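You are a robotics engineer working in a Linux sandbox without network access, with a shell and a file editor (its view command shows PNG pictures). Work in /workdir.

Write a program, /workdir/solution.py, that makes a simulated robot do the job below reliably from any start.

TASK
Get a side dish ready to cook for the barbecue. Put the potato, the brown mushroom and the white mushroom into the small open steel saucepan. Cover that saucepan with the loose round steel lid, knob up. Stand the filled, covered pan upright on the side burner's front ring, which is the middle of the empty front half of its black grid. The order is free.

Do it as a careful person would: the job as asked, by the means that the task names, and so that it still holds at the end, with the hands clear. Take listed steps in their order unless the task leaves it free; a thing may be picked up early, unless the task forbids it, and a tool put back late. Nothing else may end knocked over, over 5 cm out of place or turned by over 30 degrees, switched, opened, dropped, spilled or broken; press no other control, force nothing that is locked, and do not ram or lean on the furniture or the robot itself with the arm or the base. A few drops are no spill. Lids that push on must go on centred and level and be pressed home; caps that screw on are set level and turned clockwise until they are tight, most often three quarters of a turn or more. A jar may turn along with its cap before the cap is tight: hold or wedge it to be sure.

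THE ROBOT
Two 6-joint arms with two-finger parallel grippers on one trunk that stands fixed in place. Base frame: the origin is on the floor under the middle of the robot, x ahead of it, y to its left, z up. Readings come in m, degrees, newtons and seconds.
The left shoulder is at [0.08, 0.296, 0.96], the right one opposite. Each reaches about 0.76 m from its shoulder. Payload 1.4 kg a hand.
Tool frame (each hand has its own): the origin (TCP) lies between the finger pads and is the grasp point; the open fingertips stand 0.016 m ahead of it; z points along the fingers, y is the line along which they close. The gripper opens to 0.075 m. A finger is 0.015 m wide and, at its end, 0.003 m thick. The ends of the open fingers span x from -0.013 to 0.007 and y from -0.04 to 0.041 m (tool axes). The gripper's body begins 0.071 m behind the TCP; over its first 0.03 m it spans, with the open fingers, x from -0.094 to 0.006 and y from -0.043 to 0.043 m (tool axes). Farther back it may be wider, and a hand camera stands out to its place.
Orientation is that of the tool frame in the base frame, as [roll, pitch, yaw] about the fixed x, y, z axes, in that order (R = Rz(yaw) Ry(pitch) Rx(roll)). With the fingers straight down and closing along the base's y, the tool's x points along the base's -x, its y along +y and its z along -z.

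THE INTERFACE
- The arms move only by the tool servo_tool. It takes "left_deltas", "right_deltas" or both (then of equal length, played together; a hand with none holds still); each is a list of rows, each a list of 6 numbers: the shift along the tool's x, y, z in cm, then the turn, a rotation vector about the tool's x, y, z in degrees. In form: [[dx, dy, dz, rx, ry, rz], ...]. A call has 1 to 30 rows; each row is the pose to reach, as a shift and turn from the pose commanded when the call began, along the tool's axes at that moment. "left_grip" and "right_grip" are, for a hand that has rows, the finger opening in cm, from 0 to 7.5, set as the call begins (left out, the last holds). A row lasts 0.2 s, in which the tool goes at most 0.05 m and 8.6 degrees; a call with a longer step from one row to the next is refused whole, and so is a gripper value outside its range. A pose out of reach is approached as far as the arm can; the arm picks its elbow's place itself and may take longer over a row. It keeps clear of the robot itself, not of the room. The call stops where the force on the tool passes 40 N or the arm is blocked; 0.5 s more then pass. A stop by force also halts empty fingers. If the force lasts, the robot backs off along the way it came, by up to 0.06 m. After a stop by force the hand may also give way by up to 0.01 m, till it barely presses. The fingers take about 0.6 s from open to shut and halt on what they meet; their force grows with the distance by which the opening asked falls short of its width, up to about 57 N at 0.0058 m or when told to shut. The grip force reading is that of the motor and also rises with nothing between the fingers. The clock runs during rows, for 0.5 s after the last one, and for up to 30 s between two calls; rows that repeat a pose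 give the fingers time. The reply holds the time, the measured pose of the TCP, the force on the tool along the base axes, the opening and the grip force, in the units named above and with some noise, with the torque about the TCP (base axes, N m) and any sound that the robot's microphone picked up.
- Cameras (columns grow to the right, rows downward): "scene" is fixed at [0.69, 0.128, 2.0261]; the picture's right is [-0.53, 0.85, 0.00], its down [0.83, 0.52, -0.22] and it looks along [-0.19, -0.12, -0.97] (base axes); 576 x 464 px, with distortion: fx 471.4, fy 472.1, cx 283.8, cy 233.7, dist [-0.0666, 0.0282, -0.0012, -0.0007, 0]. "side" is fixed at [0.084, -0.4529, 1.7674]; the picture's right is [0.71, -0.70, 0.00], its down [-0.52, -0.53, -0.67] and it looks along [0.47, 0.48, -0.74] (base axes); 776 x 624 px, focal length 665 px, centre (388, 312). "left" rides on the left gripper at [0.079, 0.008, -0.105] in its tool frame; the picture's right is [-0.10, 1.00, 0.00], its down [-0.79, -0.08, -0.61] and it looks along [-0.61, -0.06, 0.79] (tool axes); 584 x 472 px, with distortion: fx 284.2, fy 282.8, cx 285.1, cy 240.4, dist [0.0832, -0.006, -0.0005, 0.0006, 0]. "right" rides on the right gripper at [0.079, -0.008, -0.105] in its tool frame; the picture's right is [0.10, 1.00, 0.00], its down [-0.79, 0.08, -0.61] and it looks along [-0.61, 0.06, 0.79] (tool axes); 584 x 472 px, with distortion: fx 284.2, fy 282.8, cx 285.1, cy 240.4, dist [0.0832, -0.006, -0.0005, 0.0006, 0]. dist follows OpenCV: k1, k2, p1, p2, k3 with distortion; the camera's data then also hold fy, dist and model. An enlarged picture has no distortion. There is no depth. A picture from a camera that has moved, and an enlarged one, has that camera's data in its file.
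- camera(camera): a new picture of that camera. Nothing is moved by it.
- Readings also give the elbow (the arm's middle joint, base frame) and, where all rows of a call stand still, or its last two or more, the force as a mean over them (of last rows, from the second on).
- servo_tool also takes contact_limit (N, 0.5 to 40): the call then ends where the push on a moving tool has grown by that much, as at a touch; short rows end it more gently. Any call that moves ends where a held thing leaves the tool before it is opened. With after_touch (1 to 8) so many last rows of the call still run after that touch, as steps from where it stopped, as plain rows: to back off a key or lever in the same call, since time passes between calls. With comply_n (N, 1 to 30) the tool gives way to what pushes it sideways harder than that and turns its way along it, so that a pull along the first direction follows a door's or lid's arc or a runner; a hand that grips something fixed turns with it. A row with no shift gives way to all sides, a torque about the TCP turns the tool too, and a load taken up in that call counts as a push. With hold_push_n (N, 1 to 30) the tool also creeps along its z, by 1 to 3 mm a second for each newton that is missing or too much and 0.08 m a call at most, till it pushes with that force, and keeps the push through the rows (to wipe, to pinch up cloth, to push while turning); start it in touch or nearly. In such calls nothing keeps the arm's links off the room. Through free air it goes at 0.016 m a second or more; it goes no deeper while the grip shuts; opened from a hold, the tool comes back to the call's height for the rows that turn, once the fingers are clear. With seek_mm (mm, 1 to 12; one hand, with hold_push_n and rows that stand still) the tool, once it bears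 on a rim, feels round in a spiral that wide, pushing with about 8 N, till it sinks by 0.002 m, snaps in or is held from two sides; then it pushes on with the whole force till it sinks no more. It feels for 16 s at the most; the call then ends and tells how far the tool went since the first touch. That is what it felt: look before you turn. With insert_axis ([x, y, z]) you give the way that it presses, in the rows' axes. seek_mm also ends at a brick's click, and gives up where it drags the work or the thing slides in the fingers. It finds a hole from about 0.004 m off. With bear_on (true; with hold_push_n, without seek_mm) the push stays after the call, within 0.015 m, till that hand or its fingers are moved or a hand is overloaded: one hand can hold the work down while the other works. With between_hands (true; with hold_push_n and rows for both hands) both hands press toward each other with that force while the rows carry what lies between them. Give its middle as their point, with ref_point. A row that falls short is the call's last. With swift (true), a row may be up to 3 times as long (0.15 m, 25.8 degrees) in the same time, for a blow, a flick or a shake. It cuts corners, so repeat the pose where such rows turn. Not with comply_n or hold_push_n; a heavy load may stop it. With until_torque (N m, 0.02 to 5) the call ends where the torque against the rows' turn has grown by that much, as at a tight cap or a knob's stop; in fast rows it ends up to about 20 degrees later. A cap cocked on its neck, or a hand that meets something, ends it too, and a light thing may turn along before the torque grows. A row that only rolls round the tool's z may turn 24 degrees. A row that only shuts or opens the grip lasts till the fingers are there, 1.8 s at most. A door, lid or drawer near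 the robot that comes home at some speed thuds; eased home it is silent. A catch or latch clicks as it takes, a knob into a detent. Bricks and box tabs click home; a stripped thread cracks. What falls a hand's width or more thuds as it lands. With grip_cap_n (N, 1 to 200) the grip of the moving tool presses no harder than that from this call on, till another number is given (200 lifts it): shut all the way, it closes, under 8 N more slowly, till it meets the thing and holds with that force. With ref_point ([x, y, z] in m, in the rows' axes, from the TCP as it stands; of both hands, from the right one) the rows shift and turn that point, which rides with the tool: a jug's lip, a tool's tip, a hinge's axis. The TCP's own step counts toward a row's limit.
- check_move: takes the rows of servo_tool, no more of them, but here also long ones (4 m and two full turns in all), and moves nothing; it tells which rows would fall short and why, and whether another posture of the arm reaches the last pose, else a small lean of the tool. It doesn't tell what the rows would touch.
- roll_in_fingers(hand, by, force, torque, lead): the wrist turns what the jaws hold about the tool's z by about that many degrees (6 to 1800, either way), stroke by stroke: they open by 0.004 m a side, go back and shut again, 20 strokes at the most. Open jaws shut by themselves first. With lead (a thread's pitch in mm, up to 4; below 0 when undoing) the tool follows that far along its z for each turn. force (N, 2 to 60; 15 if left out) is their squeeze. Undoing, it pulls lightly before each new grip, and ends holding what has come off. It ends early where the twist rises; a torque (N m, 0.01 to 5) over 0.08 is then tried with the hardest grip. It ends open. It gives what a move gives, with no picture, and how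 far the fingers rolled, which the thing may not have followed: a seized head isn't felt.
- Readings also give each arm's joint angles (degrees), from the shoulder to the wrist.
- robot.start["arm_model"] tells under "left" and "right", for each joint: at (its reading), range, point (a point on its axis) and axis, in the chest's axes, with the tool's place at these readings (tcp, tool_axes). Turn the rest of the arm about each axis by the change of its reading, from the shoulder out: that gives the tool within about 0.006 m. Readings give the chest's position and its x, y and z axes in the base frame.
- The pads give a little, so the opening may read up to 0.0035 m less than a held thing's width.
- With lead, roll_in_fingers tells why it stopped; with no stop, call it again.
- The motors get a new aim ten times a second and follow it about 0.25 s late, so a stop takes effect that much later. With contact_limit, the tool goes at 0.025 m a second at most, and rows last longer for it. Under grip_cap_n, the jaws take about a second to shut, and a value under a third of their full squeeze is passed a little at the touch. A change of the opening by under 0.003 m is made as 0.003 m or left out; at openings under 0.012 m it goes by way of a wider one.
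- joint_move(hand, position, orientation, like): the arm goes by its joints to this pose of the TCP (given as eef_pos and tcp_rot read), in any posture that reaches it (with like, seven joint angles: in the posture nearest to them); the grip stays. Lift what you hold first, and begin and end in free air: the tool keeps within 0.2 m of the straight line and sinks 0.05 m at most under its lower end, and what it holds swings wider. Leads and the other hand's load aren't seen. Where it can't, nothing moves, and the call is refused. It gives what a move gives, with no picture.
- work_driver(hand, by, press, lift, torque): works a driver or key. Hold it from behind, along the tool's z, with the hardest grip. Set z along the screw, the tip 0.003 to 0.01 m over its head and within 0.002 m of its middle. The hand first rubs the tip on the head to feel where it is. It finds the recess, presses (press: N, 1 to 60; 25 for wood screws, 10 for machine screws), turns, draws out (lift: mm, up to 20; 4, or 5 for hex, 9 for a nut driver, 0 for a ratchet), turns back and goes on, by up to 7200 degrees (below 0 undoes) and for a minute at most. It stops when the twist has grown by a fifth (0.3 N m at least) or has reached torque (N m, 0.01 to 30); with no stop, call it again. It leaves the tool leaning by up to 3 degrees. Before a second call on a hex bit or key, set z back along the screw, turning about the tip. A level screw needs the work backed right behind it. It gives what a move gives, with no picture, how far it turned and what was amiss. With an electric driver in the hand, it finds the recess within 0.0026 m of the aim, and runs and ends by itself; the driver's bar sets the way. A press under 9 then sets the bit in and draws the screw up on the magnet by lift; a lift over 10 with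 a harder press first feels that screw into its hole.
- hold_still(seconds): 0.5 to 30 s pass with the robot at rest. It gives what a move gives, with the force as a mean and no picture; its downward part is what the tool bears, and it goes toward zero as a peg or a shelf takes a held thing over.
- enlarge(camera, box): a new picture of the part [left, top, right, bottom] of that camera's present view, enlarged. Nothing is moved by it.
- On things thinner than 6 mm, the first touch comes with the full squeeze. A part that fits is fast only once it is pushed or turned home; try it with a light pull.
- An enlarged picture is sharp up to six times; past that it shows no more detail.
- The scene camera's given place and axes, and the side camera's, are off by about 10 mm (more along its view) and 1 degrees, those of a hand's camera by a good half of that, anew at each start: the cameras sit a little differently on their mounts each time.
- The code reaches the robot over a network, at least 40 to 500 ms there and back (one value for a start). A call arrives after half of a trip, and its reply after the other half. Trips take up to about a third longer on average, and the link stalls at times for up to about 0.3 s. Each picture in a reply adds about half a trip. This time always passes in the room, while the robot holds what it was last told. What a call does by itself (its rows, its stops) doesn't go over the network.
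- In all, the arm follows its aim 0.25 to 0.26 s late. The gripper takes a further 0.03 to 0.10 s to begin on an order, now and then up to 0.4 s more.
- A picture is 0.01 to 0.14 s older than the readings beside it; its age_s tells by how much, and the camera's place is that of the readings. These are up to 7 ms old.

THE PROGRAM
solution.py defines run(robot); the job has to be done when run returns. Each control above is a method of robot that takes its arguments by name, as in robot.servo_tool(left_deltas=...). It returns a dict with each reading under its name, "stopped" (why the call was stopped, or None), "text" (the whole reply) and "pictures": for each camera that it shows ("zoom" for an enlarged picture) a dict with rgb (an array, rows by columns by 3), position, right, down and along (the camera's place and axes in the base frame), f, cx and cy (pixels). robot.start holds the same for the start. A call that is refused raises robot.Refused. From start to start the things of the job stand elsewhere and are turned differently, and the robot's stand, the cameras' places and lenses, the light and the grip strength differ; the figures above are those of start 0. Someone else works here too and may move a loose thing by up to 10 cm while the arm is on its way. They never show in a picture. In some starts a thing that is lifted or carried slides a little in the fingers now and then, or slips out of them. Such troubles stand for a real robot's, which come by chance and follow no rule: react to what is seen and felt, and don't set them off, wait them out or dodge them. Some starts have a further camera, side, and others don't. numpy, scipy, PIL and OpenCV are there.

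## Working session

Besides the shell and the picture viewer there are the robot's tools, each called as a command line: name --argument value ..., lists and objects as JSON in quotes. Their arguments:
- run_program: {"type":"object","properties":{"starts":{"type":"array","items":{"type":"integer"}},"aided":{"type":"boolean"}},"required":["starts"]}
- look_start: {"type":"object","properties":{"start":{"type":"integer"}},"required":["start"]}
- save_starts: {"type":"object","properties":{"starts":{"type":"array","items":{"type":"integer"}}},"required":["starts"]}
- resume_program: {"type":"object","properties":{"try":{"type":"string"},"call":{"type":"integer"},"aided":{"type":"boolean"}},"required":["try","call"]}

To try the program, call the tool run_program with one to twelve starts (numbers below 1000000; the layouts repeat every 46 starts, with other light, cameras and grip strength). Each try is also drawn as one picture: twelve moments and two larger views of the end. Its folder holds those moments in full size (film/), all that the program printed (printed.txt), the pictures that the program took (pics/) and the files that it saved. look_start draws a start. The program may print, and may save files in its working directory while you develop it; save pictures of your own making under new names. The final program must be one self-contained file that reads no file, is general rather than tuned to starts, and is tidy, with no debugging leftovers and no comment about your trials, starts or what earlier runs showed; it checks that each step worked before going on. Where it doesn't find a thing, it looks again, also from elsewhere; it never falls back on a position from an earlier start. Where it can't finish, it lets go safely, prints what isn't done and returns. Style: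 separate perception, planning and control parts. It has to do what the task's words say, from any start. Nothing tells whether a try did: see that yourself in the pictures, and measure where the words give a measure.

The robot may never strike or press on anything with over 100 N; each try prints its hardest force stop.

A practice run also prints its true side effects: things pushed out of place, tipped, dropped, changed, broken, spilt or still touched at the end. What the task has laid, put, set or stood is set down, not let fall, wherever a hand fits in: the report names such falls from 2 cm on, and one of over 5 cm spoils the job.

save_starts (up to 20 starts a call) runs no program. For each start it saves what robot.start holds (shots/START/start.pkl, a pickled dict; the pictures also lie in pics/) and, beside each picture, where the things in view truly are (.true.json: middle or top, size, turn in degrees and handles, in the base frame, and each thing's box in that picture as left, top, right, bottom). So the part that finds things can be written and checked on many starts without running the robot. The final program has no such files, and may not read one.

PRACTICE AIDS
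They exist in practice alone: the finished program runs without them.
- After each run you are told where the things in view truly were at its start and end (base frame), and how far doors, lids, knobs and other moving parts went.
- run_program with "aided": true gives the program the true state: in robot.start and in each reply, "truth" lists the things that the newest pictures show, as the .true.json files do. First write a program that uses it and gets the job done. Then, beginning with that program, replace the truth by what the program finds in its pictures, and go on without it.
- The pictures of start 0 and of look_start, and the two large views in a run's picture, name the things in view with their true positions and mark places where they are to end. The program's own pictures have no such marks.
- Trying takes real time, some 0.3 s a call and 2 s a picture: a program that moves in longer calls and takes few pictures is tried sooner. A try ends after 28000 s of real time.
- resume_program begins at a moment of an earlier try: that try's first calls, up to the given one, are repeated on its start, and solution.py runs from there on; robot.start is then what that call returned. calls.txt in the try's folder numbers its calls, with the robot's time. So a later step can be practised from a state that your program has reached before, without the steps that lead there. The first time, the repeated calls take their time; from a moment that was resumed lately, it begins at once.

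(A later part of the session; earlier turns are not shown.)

View /tmp/m1.png

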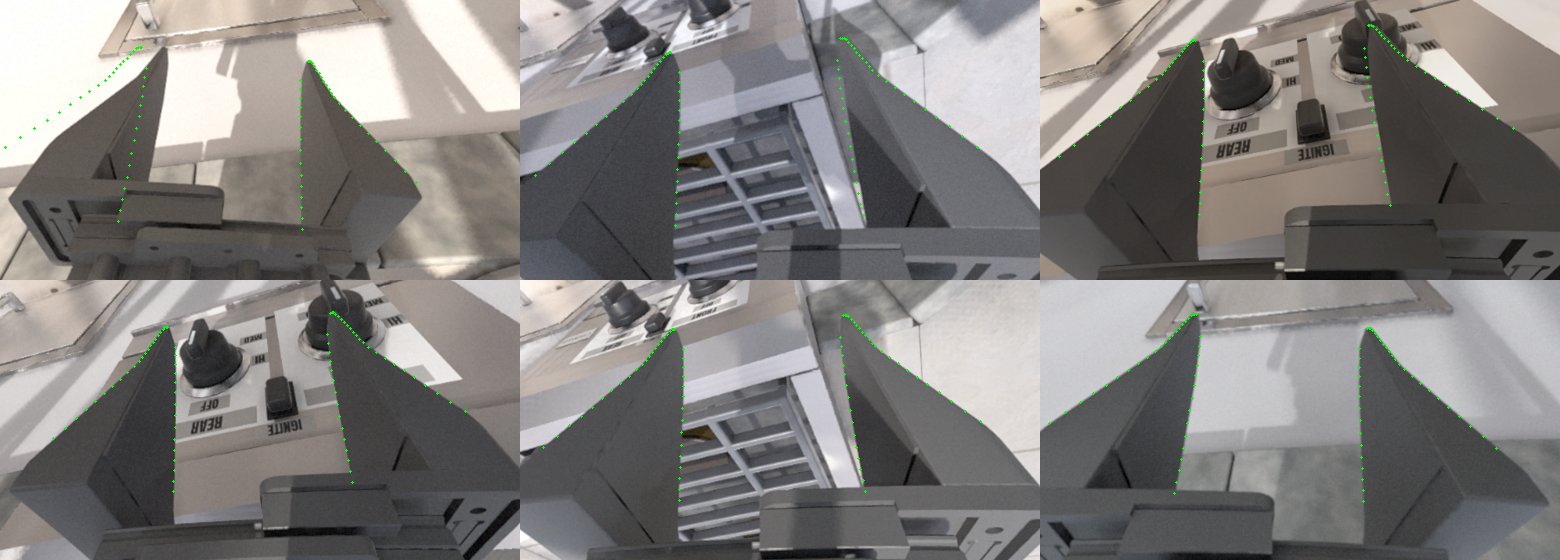

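```bash
cd /workdir && ls -la . src dev runs && cat src/a_geometry.py
```

```text
.:
total 40
drwxr-xr-x  8 agent agent 4096 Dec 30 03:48 .
drwxr-xr-x 22 root  root  4096 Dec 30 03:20 ..
drwxr-xr-x  3 agent agent 4096 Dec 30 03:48 dev
drwxr-xr-x  2 agent agent 4096 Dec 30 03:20 pics
drwxr-xr-x  7 agent agent 4096 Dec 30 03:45 runs
drwxr-xr-x 38 agent agent 4096 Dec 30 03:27 shots
-rw-r--r--  1 agent agent 2050 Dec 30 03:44 solution.py
drwxr-xr-x  2 agent agent 4096 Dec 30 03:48 src
drwxr-xr-x  3 agent agent 4096 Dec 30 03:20 start0

dev:
total 104
drwxr-xr-x 3 agent agent  4096 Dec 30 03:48 .
drwxr-xr-x 8 agent agent  4096 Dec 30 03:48 ..
drwxr-xr-x 2 agent agent  4096 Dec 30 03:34 __pycache__
-rw-r--r-- 1 agent agent   123 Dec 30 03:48 build.py
-rw-r--r-- 1 agent agent   771 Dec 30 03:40 cal10.pkl
-rw-r--r-- 1 agent agent  1101 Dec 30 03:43 fing0.py
-rw-r--r-- 1 agent agent  2178 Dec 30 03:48 fing1.py
-rw-r--r-- 1 agent agent  5449 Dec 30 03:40 fit0.py
-rw-r--r-- 1 agent agent  4727 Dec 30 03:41 fit1.py
-rw-r--r-- 1 agent agent   837 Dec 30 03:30 kin0.py
-rw-r--r-- 1 agent agent  4564 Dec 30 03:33 lib.py
-rw-r--r-- 1 agent agent  1290 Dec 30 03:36 meas1.py
-rw-r--r-- 1 agent agent  1141 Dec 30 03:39 meas2.py
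-rw-r--r-- 1 agent agent   737 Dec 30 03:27 montage.py
-rw-r--r-- 1 agent agent 28690 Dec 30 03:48 sol.py
-rw-r--r-- 1 agent agent  1377 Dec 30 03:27 table.py

runs:
total 28
drwxr-xr-x 7 agent agent 4096 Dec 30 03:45 .
drwxr-xr-x 8 agent agent 4096 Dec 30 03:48 ..
drwxr-xr-x 4 agent agent 4096 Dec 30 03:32 003_start15
drwxr-xr-x 4 agent agent 4096 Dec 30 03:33 004_start10
drwxr-xr-x 4 agent agent 4096 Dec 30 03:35 005_start10
drwxr-xr-x 4 agent agent 4096 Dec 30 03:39 006_start10
drwxr-xr-x 4 agent agent 4096 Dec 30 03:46 007_start22

src:
total 44
drwxr-xr-x 2 agent agent  4096 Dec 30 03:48 .
drwxr-xr-x 8 agent agent  4096 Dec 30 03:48 ..
-rw-r--r-- 1 agent agent  4952 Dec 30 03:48 a_geometry.py
-rw-r--r-- 1 agent agent 13725 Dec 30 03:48 b_shapes.py
-rw-r--r-- 1 agent agent 10013 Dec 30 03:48 c_vision.py
"""Fill a saucepan with a potato and two mushrooms, cover it, and stand it on the side burner.

The file has five parts: geometry, shapes, perception, planning and control; the job is at the end.
Lengths are in metres, angles in radians, and a pose is a 4 x 4 matrix in the robot's base frame.
"""
import copy

import cv2
import numpy as np
from scipy.spatial.transform import Rotation

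MM = 1e-3
DEG = np.pi / 180
UP = np.array([0.0, 0.0, 1.0])
HANDS = ("left", "right")


class Trouble(Exception):
    """A step could not be done."""


# ----------------------------------------------------------------------------------------------
# Geometry and kinematics
# ----------------------------------------------------------------------------------------------

def norm(vectors):
    return np.sqrt(np.sum(np.square(vectors), axis=-1))


def unit(vectors):
    return vectors / (norm(vectors)[..., None] + 1e-12)


def wrap(angle):
    return (angle + np.pi) % (2 * np.pi) - np.pi


def shift(x, y, z):
    """Pose(s) that only translate."""
    offsets = np.stack(np.broadcast_arrays(x, y, z), axis=-1)
    pose = np.zeros(offsets.shape[:-1] + (4, 4)) + np.eye(4)
    pose[..., :3, 3] = offsets
    return pose


def turn(axis, angle):
    """Pose(s) that only rotate about "x", "y" or "z"."""
    i, j = {"x": (1, 2), "y": (2, 0), "z": (0, 1)}[axis]
    pose = np.zeros(np.shape(angle) + (4, 4)) + np.eye(4)
    pose[..., i, i] = pose[..., j, j] = np.cos(angle)
    pose[..., j, i] = np.sin(angle)
    pose[..., i, j] = -np.sin(angle)
    return pose


def inverse(pose):
    return np.linalg.inv(pose)


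def carry(pose, points):
    """Points (n, 3) as moved by one pose or by a stack of poses."""
    return points @ np.swapaxes(pose[..., :3, :3], -1, -2) + pose[..., None, :3, 3]


def nudged(pose, change):
    """The pose shifted by change[:3] and turned about its own origin by change[3:], in base axes."""
    result = pose.copy()
    result[:3, 3] += change[:3]
    result[:3, :3] = Rotation.from_rotvec(change[3:]).as_matrix() @ pose[:3, :3]
    return result


def change_between(start, end):
    """The change with which nudged() leads from start to end."""
    rotation = Rotation.from_matrix(end[:3, :3] @ start[:3, :3].T).as_rotvec()
    return np.concatenate([end[:3, 3] - start[:3, 3], rotation])


def raised(pose, height):
    return shift(0, 0, height) @ pose


def heading(pose):
    return np.arctan2(pose[..., 1, 0], pose[..., 0, 0])


def lean(pose):
    return np.arccos(np.clip(pose[..., 2, 2], -1, 1))


def tool_turn(yaw, tilt, bank=0.0):
    """Fingers down, then tilted forward about the closing line, banked sideways and yawed."""
    return turn("z", yaw) @ turn("x", bank) @ turn("y", np.pi - tilt)


ARM_BASE = {"left": np.array([0.06, 0.3, 0.96]), "right": np.array([0.06, -0.3, 0.96])}
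SHOULDER_OFFSET, UPPER_ARM, WRIST_LINK = 0.02, 0.264, 0.074
FOREARM = np.array([-0.06, 0.0, 0.245])
WRIST_TO_TCP = np.array([0.044, 0.0, 0.1662])
JOINT_LOW = np.array([-140, -60, 14, -88, -88, -118]) * DEG
JOINT_HIGH = np.array([140, 118, 175, 88, 88, 118]) * DEG


def link_frames(hand, joints):
    """The frame after each of the six joints, and the tool's frame."""
    q = np.moveaxis(joints, -1, 0)
    steps = [shift(*ARM_BASE[hand]) @ turn("z", q[0]), shift(SHOULDER_OFFSET, 0, 0) @ turn("y", q[1]),
             shift(0, 0, UPPER_ARM) @ turn("y", q[2]), shift(*FOREARM) @ turn("y", q[3]),
             shift(0, 0, WRIST_LINK) @ turn("x", -q[4]), turn("z", q[5]), shift(*WRIST_TO_TCP)]
    frames = steps[:1]
    for step in steps[1:]:
        frames.append(frames[-1] @ step)
    return frames


def forward(hand, joints):
    return link_frames(hand, joints)[-1]


def solve_joints(hand, pose):
    """Elbow-up joint angles for tool pose(s), and the room (m) that is left to the arm's limits."""
    wrist = pose[..., :3, 3] - pose[..., :3, :3] @ WRIST_TO_TCP - ARM_BASE[hand]
    azimuth = np.arctan2(wrist[..., 1], wrist[..., 0])
    local = turn("z", -azimuth) @ pose
    pitch = (np.arctan2(local[..., 0, 2], local[..., 2, 2]) + 0.5 * np.pi) % (2 * np.pi) - 0.5 * np.pi
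    out = norm(wrist[..., :2]) - SHOULDER_OFFSET - WRIST_LINK * np.sin(pitch)
    height = wrist[..., 2] - WRIST_LINK * np.cos(pitch)
    span, forearm = np.hypot(out, height), norm(FOREARM)
    bend = np.arccos(np.clip((span ** 2 - UPPER_ARM ** 2 - forearm ** 2) / (2 * UPPER_ARM * forearm), -1, 1))
    shoulder = np.arctan2(out, height) - np.arctan2(forearm * np.sin(bend), UPPER_ARM + forearm * np.cos(bend))
    elbow = bend - np.arctan2(FOREARM[0], FOREARM[2])
    joints = np.stack([azimuth, shoulder, elbow, pitch - shoulder - elbow,
                       np.arcsin(np.clip(local[..., 1, 2], -1, 1)),
                       np.arctan2(local[..., 1, 0], local[..., 1, 1])], axis=-1)
    to_limits = np.minimum(joints - JOINT_LOW, JOINT_HIGH - joints).min(axis=-1)
    return joints, np.minimum(0.12 * to_limits, UPPER_ARM + forearm - span)
```

```bash
cd /workdir && cat src/b_shapes.py && cat src/c_vision.py
```

```text
# ----------------------------------------------------------------------------------------------
# Shapes: the outline that a camera sees, and the distance that a hand must keep
# ----------------------------------------------------------------------------------------------

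COUNTER = 0.92
ANY_EDGE, BROWN_INSIDE, DARK_INSIDE, BRIGHT_INSIDE = range(4)


def edge(points, tangents, outward, eye, cue):
    """Outline rows: a point, its outward normal across the line of sight, and the kind of edge."""
    normals = unit(np.cross(tangents, points - eye))
    normals *= np.where(np.sum(normals * outward, axis=-1) < 0, -1, 1)[:, None]
    return np.column_stack([points, normals, np.full(len(points), cue)])


def spokes(count, start=0.0, end=2 * np.pi):
    angles = start + (np.arange(count) + 0.5) / count * (end - start)
    return np.column_stack([np.cos(angles), np.sin(angles), np.zeros(count)])


def ring_points(radius, height, count):
    return radius * spokes(count) + height * UP


def line_points(corners, spacing):
    """Evenly spaced points along a broken line."""
    corners = np.asarray(corners, float)
    along = np.concatenate([[0], np.cumsum(norm(np.diff(corners, axis=0)))])
    stops = np.linspace(0, along[-1], int(np.ceil(along[-1] / spacing)) + 1)
    return np.column_stack([np.interp(stops, along, corners[:, k]) for k in range(3)])


def ring_edge(radius, height, eye, count, cue=ANY_EDGE, facing=0.0, half_arc=np.pi):
    """A level circle about the z axis, or an arc of it that is centred `facing` from the eye's side."""
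    middle = np.arctan2(eye[1], eye[0]) + facing
    rays = spokes(count, middle - half_arc, middle + half_arc)
    return edge(radius * rays + height * UP, np.cross(UP, rays), rays, eye, cue)


def line_edge(start, end, outward, eye, count, cue=ANY_EDGE):
    start, end = np.asarray(start, float), np.asarray(end, float)
    points = start + (np.arange(count)[:, None] + 0.5) / count * (end - start)
    return edge(points, end - start, outward, eye, cue)


def tube_edge(start, end, half_width, half_height, eye, count):
    """Both flanks of a tube with an oval section."""
    rows = line_edge(start, end, UP, eye, count)
    scale = np.array([half_height, half_width, half_height])
    flank = np.zeros_like(rows)
    flank[:, :3] = scale * unit(scale * rows[:, 3:6])
    return np.vstack([rows + flank, rows * [1, 1, 1, -1, -1, -1, 1] - flank])


def convex_edge(surface, eye, count, cue):
    """The silhouette of a convex body that is given by dense surface points."""
    sight = unit(surface.mean(axis=0) - eye)
    across = unit(np.cross(sight, [0.3, 0.5, 0.1] + UP))
    rays = spokes(count)[:, :2] @ np.array([across, np.cross(sight, across)])
    flat = (surface - eye) / ((surface - eye) @ sight)[:, None]
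    return edge(surface[np.argmax(flat @ rays.T, axis=0)], np.cross(sight, rays), rays, eye, cue)


def sphere_points(count):
    height = 1 - (2 * np.arange(count) + 1) / count
    angle = np.arange(count) * np.pi * (3 - np.sqrt(5))
    radius = np.sqrt(1 - height ** 2)
    return np.column_stack([radius * np.cos(angle), radius * np.sin(angle), height])


def box_distance(*excess):
    """Distance to a box or a cylinder, from how far a point lies beyond each pair of its faces."""
    outside = np.sqrt(sum(np.maximum(e, 0) ** 2 for e in excess))
    return outside + np.minimum(np.maximum.reduce(excess), 0)


def segment_distance(points, start, end):
    along = np.clip((points - start) @ (end - start) / np.sum((end - start) ** 2), 0, 1)
    return norm(points - start - along[..., None] * (end - start))


class Thing:
    """A rigid thing. Subclasses give, in its own frame, local_outline, local_distance and a hull."""
    rest_height = 0.0

    def __init__(self, name, pose=None):
        self.name, self.pose = name, pose

    def at(self, pose):
        other = copy.copy(self)
        other.pose = pose
        return other

    def resting(self, x, y, yaw=0.0, floor=COUNTER):
        return self.at(shift(x, y, floor + self.rest_height) @ turn("z", yaw))

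    @property
    def position(self):
        return self.pose[:3, 3]

    def to_local(self, points):
        return (points - self.position) @ self.pose[:3, :3]

    def distance(self, points):
        return self.local_distance(self.to_local(points))


class Vegetable(Thing):
    """A rounded body about its middle; a squareness over 2 makes it boxier than an ellipsoid."""

    def __init__(self, name, radii, squareness, rest_height, cue):
        super().__init__(name)
        self.radii, self.squareness = np.array(radii) * MM, squareness
        self.rest_height, self.cue = rest_height * MM, cue
        self.surface, self.hull = self.surface_points(2500), self.surface_points(70)

    def gauge(self, scaled):
        length, girth = np.abs(scaled[..., 0]), norm(scaled[..., 1:])
        return (length ** self.squareness + girth ** self.squareness) ** (1 / self.squareness) + 1e-9

    def surface_points(self, count):
        rays = sphere_points(count)
        return rays / self.gauge(rays)[:, None] * self.radii

    def local_outline(self, eye):
        return convex_edge(self.surface, eye, 48, self.cue)

    def local_distance(self, points):
        scaled = points / self.radii
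        gauge, girth = self.gauge(scaled), norm(scaled[..., 1:]) + 1e-9
        lengthwise = (np.abs(scaled[..., 0]) / gauge) ** (self.squareness - 1) / self.radii[0]
        crosswise = (girth / gauge) ** (self.squareness - 1) * norm(scaled[..., 1:] / self.radii[1:]) / girth
        return (gauge - 1) / (np.hypot(lengthwise, crosswise) + 1e-9)


class Pan(Thing):
    """The saucepan: its origin is under the middle of its base and its handle runs along x."""
    RIM, WALL, BORE, HEIGHT, FLOOR = 72 * MM, 69 * MM, 67 * MM, 86 * MM, 3 * MM
    HANDLE = np.array([[69, 0, 70], [150, 0, 108], [255, 0, 127]]) * MM
    HANDLE_WIDTH, HANDLE_THICKNESS = 16 * MM, 10 * MM
    hull = np.vstack([ring_points(WALL, 0, 20), ring_points(RIM, HEIGHT, 20), [[0, 0, HEIGHT + 0.04]],
                      line_points(HANDLE, 0.02)])

    def local_outline(self, eye):
        root, bend, end = self.HANDLE
        section = self.HANDLE_WIDTH / 2, self.HANDLE_THICKNESS / 2
        rows = [ring_edge(self.RIM, self.HEIGHT - MM, eye, 64),
                tube_edge(0.8 * root + 0.2 * bend, bend, *section, eye, 8), tube_edge(bend, end, *section, eye, 10)]
        if norm(eye[:2]) > 0.6 * abs(eye[2]) + self.RIM:
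            flank = np.arccos(self.WALL / norm(eye[:2]))
            rows.append(ring_edge(self.WALL - 3 * MM, 1.5 * MM, eye, 16, half_arc=0.7 * flank))
            for ray in spokes(2, -2 * flank, 2 * flank) @ turn("z", np.arctan2(eye[1], eye[0]))[:3, :3].T:
                rows.append(line_edge(self.WALL * ray + 0.012 * UP, self.WALL * ray + 0.075 * UP, ray, eye, 8))
        return np.vstack(rows)

    def body_distance(self, points):
        radius, height = norm(points[..., :2]), points[..., 2]
        wall = box_distance(np.abs(radius - (self.BORE + self.RIM) / 2) - (self.RIM - self.BORE) / 2,
                            np.abs(height - self.HEIGHT / 2) - self.HEIGHT / 2)
        return np.minimum(wall, box_distance(radius - self.WALL, np.abs(height) - self.FLOOR))

    def handle_distance(self, points):
        parts = [segment_distance(points, *self.HANDLE[k:k + 2]) for k in (0, 1)]
        return np.minimum(*parts) - self.HANDLE_WIDTH / 2

    def local_distance(self, points):
        return np.minimum(self.body_distance(points), self.handle_distance(points))


class Lid(Thing):
    """The lid: its origin is under the middle of the flange on which it stands."""
    RIM, RIM_HEIGHT, FLANGE, DOME = 74 * MM, 5 * MM, 66 * MM, 18 * MM
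    KNOB, KNOB_HEIGHT, KNOB_THICKNESS, STEM = 14 * MM, 34 * MM, 10 * MM, 6 * MM
    hull = np.vstack([ring_points(RIM, RIM_HEIGHT, 24), ring_points(FLANGE, 0, 24), [[0, 0, 0], [0, 0, 0.039]]])
    knob_surface = np.vstack([ring_points(14 * MM, 31 * MM, 40), ring_points(14 * MM, 36 * MM, 40),
                              ring_points(11.5 * MM, 38.5 * MM, 40), ring_points(11 * MM, 29 * MM, 40)])

    def local_outline(self, eye):
        hidden_by_dome = abs(eye[2]) < 0.4 * norm(eye[:2])
        return np.vstack([ring_edge(self.RIM, self.RIM_HEIGHT, eye, 56, half_arc=1.8 if hidden_by_dome else np.pi),
                          convex_edge(self.knob_surface, eye, 16, ANY_EDGE)])

    def dome_distance(self, points):
        radius, height = norm(points[..., :2]), points[..., 2]
        top = self.DOME - (self.DOME - self.RIM_HEIGHT - MM) * np.minimum(radius / self.RIM, 1) ** 2
        return box_distance(radius - self.RIM, np.maximum(height - top, -height))

    def knob_distance(self, points):
        return box_distance(norm(points[..., :2]) - self.KNOB,
                            np.abs(points[..., 2] - self.KNOB_HEIGHT) - self.KNOB_THICKNESS / 2)

    def local_distance(self, points):
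        return np.minimum(self.dome_distance(points), self.knob_distance(points))


class Burner(Thing):
    """The side burner: its origin is the middle of the grid's top and x runs to its back."""
    rest_height = 28 * MM
    LENGTH, WIDTH = 0.57, 0.31
    CROSS_BARS = np.linspace(-0.281, 0.281, 13)
    LONG_BARS = np.array([-0.151, -0.078, 0.078, 0.151])
    FRONT_RING = np.array([-0.172, -0.008, 0.0])

    def local_outline(self, eye):
        x, y = self.LENGTH / 2, self.WIDTH / 2
        return np.vstack([line_edge([-x, -y, 0], [-x, y, 0], [-1, 0, 0], eye, 12)]
                         + [line_edge([-x, s * y, 0], [0, s * y, 0], [0, s, 0], eye, 12) for s in (-1, 1)])

    def local_distance(self, points):
        """To the grid, to what cooks on its rear half, and to the grill that stands on its left."""
        x, y, z = np.moveaxis(points, -1, 0)
        grid = box_distance(np.abs(x) - self.LENGTH / 2, np.abs(y) - self.WIDTH / 2, z)
        rear = box_distance(np.abs(x - 0.18) - 0.12, np.abs(y - 0.11) - 0.22, z - 0.16)
        return np.minimum(np.minimum(grid, rear), 0.27 - y)


def make_things():
    things = [Pan("saucepan"), Lid("lid"), Burner("side burner"),
              Vegetable("potato", (45, 31.5, 26.5), 2.6, 26.5, BROWN_INSIDE),
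              Vegetable("brown mushroom", (24.7, 24.7, 18), 2.0, 26, BROWN_INSIDE),
              Vegetable("white mushroom", (24.7, 24.7, 18), 2.0, 26, ANY_EDGE)]
    return {thing.name: thing for thing in things}


class Gripper:
    """The hand in its tool frame. A finger's y is counted outward from its inner face."""
    WIDE = 0.075
    TIP = np.array([6.5, 0, 16]) * MM
    FRONT_RIDGE = np.array([[6.5, 2.5, 16], [6.5, 7.5, -11], [6.5, 23.5, -48], [6.5, 23.5, -62]]) * MM
    BACK_RIDGE = np.array([[-5, 0, 16], [-18, 0, 0], [-37, 0, -20], [-55, 0, -35], [-73, 0, -45],
                           [-92, 0, -50], [-92, 0, -66]]) * MM
    CAMERA = np.array([86, 0, -114]) * MM

    @classmethod
    def finger_points(cls):
        thickness = np.interp(-cls.BACK_RIDGE[:, 2], -cls.FRONT_RIDGE[:, 2], cls.FRONT_RIDGE[:, 1])
        outer_back = cls.BACK_RIDGE + thickness[:, None] * [0, 1, 0]
        pad = np.array([[-5, 0, 16], [6.5, 0, 16], [6.5, 0, -45], [-10, 0, -30], [-3, 0, 8], [-25, 0, -25]]) * MM
        return np.vstack([line_points(cls.FRONT_RIDGE, 5 * MM), line_points(outer_back, 7 * MM),
                          line_points(cls.BACK_RIDGE[:4], 8 * MM), line_points(pad, 9 * MM),
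                          line_points([cls.FRONT_RIDGE[2], outer_back[5]], 8 * MM)])

    @classmethod
    def balls(cls, opening):
        """Centres and radii of balls that outline fingers, body, camera stalk and wrist."""
        finger = cls.finger_points() + [0, opening / 2, 0]
        body = [line_points(np.array([[6, -43, z], [6, 43, z], [-92, 43, z], [-92, -43, z], [6, -43, z]]) * MM, 12 * MM)
                for z in (-60, -85)]
        parts = [(finger, 0), (finger * [1, -1, 1], 0), (np.vstack(body), 0),
                 (line_points([[-0.015, 0, -0.116], cls.CAMERA], 10 * MM), 10 * MM), (cls.CAMERA[None], 22 * MM),
                 (line_points([[-0.044, 0, -0.11], [-0.044, 0, -0.19]], 20 * MM), 32 * MM)]
        return np.vstack([p for p, _ in parts]), np.concatenate([np.full(len(p), r) for p, r in parts])

    @classmethod
    def finger_outline(cls, opening, eye):
        rows = []
        for side in (-1, 1):
            front, back = ((ridge + [0, opening / 2, 0]) * [1, side, 1] for ridge in (cls.FRONT_RIDGE, cls.BACK_RIDGE))
            rows += [line_edge(front[k], front[k + 1], [0, side, 0], eye, 10, DARK_INSIDE) for k in (0, 1)]
            rows += [line_edge(back[k], back[k + 1], [0, -side, 0], eye, 5, DARK_INSIDE) for k in (0, 1, 2)]
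            rows.append(line_edge(front[0], front[0] - [0, side * 2 * MM, 0], UP, eye, 3, DARK_INSIDE))
        return np.vstack(rows)

    @classmethod
    def convex_parts(cls, opening):
        finger = np.vstack([cls.FRONT_RIDGE, cls.BACK_RIDGE, cls.FRONT_RIDGE * [1, 0, 1],
                            [[-0.092, 0.0235, -0.05], [-0.092, 0.0235, -0.066]]]) + [0, opening / 2, 0]
        body = np.array([[x, y, z] for x in (6, -92) for y in (-45, 45) for z in (-56, -85)]) * MM
        return [finger, finger * [1, -1, 1], body]


def arm_balls(hand, joints):
    """Centres (..., n, 3) and radii of balls that outline the upper arm, the forearm and the wrist."""
    frames = link_frames(hand, joints)
    parts = [carry(frames[1], np.linspace(0, 1, 5)[:, None] * UPPER_ARM * UP),
             carry(frames[2], np.linspace(0.2, 1, 5)[:, None] * UP * FOREARM[2] + [FOREARM[0], 0, 0]),
             carry(frames[4], np.array([[-0.055, 0, 0], [0, 0, 0]]))]
    centres = np.concatenate(parts, axis=-2)
    return centres, np.full(centres.shape[-2], 0.045)


# ----------------------------------------------------------------------------------------------
# Perception: pictures and outline fitting
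# ----------------------------------------------------------------------------------------------

class Picture:
    """A camera picture with two channels that light hardly changes: log brightness and brownness."""

    def __init__(self, data):
        self.pose = shift(*data["position"])
        self.pose[:3, :3] = Rotation.from_matrix(np.array([data[k] for k in ("right", "down", "along")]).T).as_matrix()
        self.focal = np.array([data["f"], data.get("fy") or data["f"]])
        self.centre = np.array([data["cx"], data["cy"]]) - 0.5
        self.distortion = data.get("dist")
        self.rgb = np.asarray(data["rgb"])
        self.size = np.array(self.rgb.shape[1::-1])
        smooth = cv2.GaussianBlur(self.rgb.astype(np.float32), (0, 0), 0.8) + 12
        self.channels = np.dstack([np.log(smooth.mean(axis=2)), np.log(smooth[..., 0] / smooth[..., 2])])
        self.hidden = np.zeros(self.rgb.shape[:2], np.uint8)

    def pixels(self, seen):
        """Pixels of points that are given in the camera's frame."""
        flat = np.clip(seen[..., :2] / np.maximum(seen[..., 2:], 1e-3), -2, 2)
        if self.distortion is not None:
            k1, k2, p1, p2, k3 = self.distortion
            x, y = flat[..., 0], flat[..., 1]
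            r2 = x * x + y * y
            gain = 1 + r2 * (k1 + r2 * (k2 + r2 * k3))
            flat = np.stack([x * gain + 2 * p1 * x * y + p2 * (r2 + 2 * x * x),
                             y * gain + p1 * (r2 + 2 * y * y) + 2 * p2 * x * y], axis=-1)
        return flat * self.focal + self.centre

    def project(self, points):
        return self.pixels((points - self.pose[:3, 3]) @ self.pose[:3, :3])

    def sample(self, image, pixels):
        pixels = pixels.astype(np.float32)
        return cv2.remap(image, pixels[..., 0], pixels[..., 1], cv2.INTER_LINEAR, borderMode=cv2.BORDER_REPLICATE)

    def shows(self, pixels):
        inside = np.all((pixels > 3) & (pixels < self.size - 4), axis=-1)
        x, y = np.moveaxis(np.clip(pixels, 0, self.size - 1).astype(int), -1, 0)
        return inside & (self.hidden[y, x] == 0)

    def hide(self, pixels, margin):
        hull = cv2.convexHull(np.round(pixels).astype(np.int32))
        cv2.fillConvexPoly(self.hidden, hull, 1)
        cv2.polylines(self.hidden, [hull], True, 1, 2 * margin + 1)

    def nearest_edges(self, pixels, normals, cues, reach):
        """For each outline point the offset along its normal to the likeliest edge, and a trust in it."""
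        offsets = np.arange(-reach - 1, reach + 1.01, 0.5)
        line = pixels[:, None] + normals[:, None] * offsets[:, None]
        tangents = normals[:, None, ::-1] * [1, -1]
        profile = np.mean([self.sample(self.channels, line + k * tangents) for k in (-1.5, 0, 1.5)], axis=0)
        strength = edge_strength(profile[:, 4:] - profile[:, :-4], cues[:, None])
        offsets, rows = offsets[2:-2], np.arange(len(pixels))
        peaks = (strength[:, 1:-1] >= strength[:, 2:]) & (strength[:, 1:-1] >= strength[:, :-2])
        merit = peaks * np.sqrt(np.minimum(strength[:, 1:-1], 0.4)) * np.exp(-0.7 * (offsets[1:-1] / reach) ** 2)
        best = np.argmax(merit, axis=1) + 1
        before, peak, after = (strength[rows, best + k] for k in (-1, 0, 1))
        fraction = np.clip((after - before) / (2 * (2 * peak - before - after) + 1e-6), -0.5, 0.5)
        trust = np.clip((peak - 0.025) / 0.08, 0, 1) * (merit.max(axis=1) > 0)
        return offsets[best] + 0.5 * fraction, trust

    def likely_offsets(self, pixels, normals, cues, reach, count):
        """The few shifts of the whole outline, within reach, that put most of it onto edges."""
        blurred = cv2.GaussianBlur(self.channels, (0, 0), 1.5)
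        slopes = [cv2.Sobel(blurred, -1, *axis) / 2 for axis in ((1, 0), (0, 1))]
        steps = np.arange(-(reach // 2), reach // 2 + 1) * 2
        grid = np.stack(np.meshgrid(steps, steps), axis=-1)
        score = np.zeros(grid.shape[:2], np.float32)
        for pixel, (nx, ny), cue in zip(pixels, normals, cues):
            gx, gy = (self.sample(slope, pixel + grid) for slope in slopes)
            across, along = edge_strength(gx * nx + gy * ny, cue), norm(gx * ny - gy * nx)
            score += self.shows(pixel + grid) * np.maximum(across - along, 0) / (across + along + 0.06)
        peaks = np.argwhere(score >= cv2.dilate(score, np.ones((5, 5))))
        peaks = peaks[np.argsort(-score[tuple(peaks.T)])[:count]]
        return grid[tuple(peaks.T)]


def edge_strength(step, cues):
    """How well a step in both channels, from inside to outside, suits each kind of edge."""
    brighter, browner = step[..., 0], step[..., 1]
    kinds = [np.hypot(brighter, 1.5 * browner), -1.5 * browner, brighter, -brighter]
    return np.maximum(np.choose(np.asarray(cues, int), kinds), 0)


class OutlineFit:
    """Gauss-Newton fit of parameters with a Gaussian prior, so that outlines fall on a picture's edges.

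    placing(parameters) gives each thing's pose in the camera's frame.
    """

    def __init__(self, picture, things, placing, mean, covariance):
        self.picture, self.things, self.placing = picture, things, placing
        self.mean, self.covariance, self.precision = mean, covariance, np.linalg.inv(covariance)

    def outlines(self, parameters):
        """Each thing's outline in its own frame, without the parts that other things cover."""
        placed = [thing.at(pose) for thing, pose in zip(self.things, self.placing(parameters))]
        outlines = []
        for thing in placed:
            rows = thing.local_outline(thing.to_local(np.zeros(3)))
            points = carry(thing.pose, rows[:, :3])
            sight = points[:, None] - unit(points)[:, None] * np.arange(0.004, 0.2, 0.004)[:, None]
            free = points[:, 2] > 0.04
            for other in placed:
                if other is not thing and not isinstance(other, Burner):
                    free &= other.distance(sight).min(axis=1) > 1.5 * MM
            outlines.append(rows[free])
        return outlines

    def pixels(self, parameters, outlines):
        poses = self.placing(parameters)
        return self.picture.pixels(np.vstack([carry(pose, rows[:, :3]) for pose, rows in zip(poses, outlines)]))

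    def linearise(self, parameters):
        """Pixels, their normals, edge kinds, owners and the pixels' derivative by the parameters."""
        outlines = self.outlines(parameters)
        pixels = self.pixels(parameters, outlines)
        normals = np.vstack([rows[:, 3:6] @ pose[:2, :3].T for pose, rows in zip(self.placing(parameters), outlines)])
        owners = np.repeat(np.arange(len(outlines)), [len(rows) for rows in outlines])
        slopes = np.stack([(self.pixels(parameters + step, outlines) - pixels) / 1e-5
                           for step in 1e-5 * np.eye(len(parameters))], axis=-1)
        return pixels, unit(normals), np.vstack(outlines)[:, 6], owners, slopes

    def refine(self, parameters, reaches):
        """Returns a score, the fitted parameters, their covariance and each thing's share on edges."""
        for reach in reaches:
            pixels, normals, cues, owners, slopes = self.linearise(parameters)
            if len(pixels) == 0:
                return Fit(0.0, self.mean, self.covariance, np.zeros(len(self.things)), np.zeros(len(self.things)))
            offsets, trust = self.picture.nearest_edges(pixels, normals, cues, reach)
            shown = self.picture.shows(pixels)
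            rows, step = np.einsum("nk,nkp->np", normals, slopes), np.zeros(len(parameters))
            tolerance = 0.4 + reach / 6
            for softness in (3, 2, 1, 1):
                weights = shown * trust / (1 + ((offsets - rows @ step) / (softness * tolerance)) ** 2)
                weights /= (2.5 * tolerance) ** 2
                precision = self.precision + rows.T * weights @ rows
                pull = rows.T @ (weights * offsets) + self.precision @ (self.mean - parameters)
                step = np.linalg.solve(precision, pull)
            parameters = parameters + step
        agreed = shown * trust * np.exp(-0.5 * ((offsets - rows @ step) / 1.2) ** 2)
        seen = np.bincount(owners, shown, len(self.things))
        surprise = (parameters - self.mean) @ self.precision @ (parameters - self.mean)
        return Fit(agreed.sum() - surprise, parameters, np.linalg.inv(precision), seen,
                   np.bincount(owners, agreed, len(self.things)) / np.maximum(seen, 8))

    def search(self, tries=4):
        """The best fit from the prior's mean and from the likeliest shifts of the outlines."""
        pixels, normals, cues, _, slopes = self.linearise(self.mean)
        shown = self.picture.shows(pixels)
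        starts = [self.mean]
        if shown.sum() >= 8:
            drift = slopes[shown].mean(axis=0)
            spread = drift @ self.covariance @ drift.T
            reach = int(np.clip(3.5 * np.sqrt(spread.diagonal().max()), 6, 120))
            gain = self.covariance @ drift.T @ np.linalg.inv(spread + 0.01 * np.eye(2))
            offsets = self.picture.likely_offsets(pixels[shown], normals[shown], cues[shown], reach, tries)
            starts += [self.mean + gain @ offset for offset in offsets]
        rough = max((self.refine(start, (10, 8, 6, 4)) for start in starts), key=lambda fit: fit.score)
        return self.refine(rough.parameters, (4, 3, 3))


class Fit:
    def __init__(self, score, parameters, covariance, seen, support):
        self.score, self.parameters, self.covariance = score, parameters, covariance
        self.seen, self.support = seen, support


class Fingers(Thing):
    """The two fingers, as a thing whose outline the hand's own camera can fit."""

    def __init__(self, opening):
        super().__init__("fingers")
        self.opening = opening

    def local_outline(self, eye):
        return Gripper.finger_outline(self.opening, eye)
```

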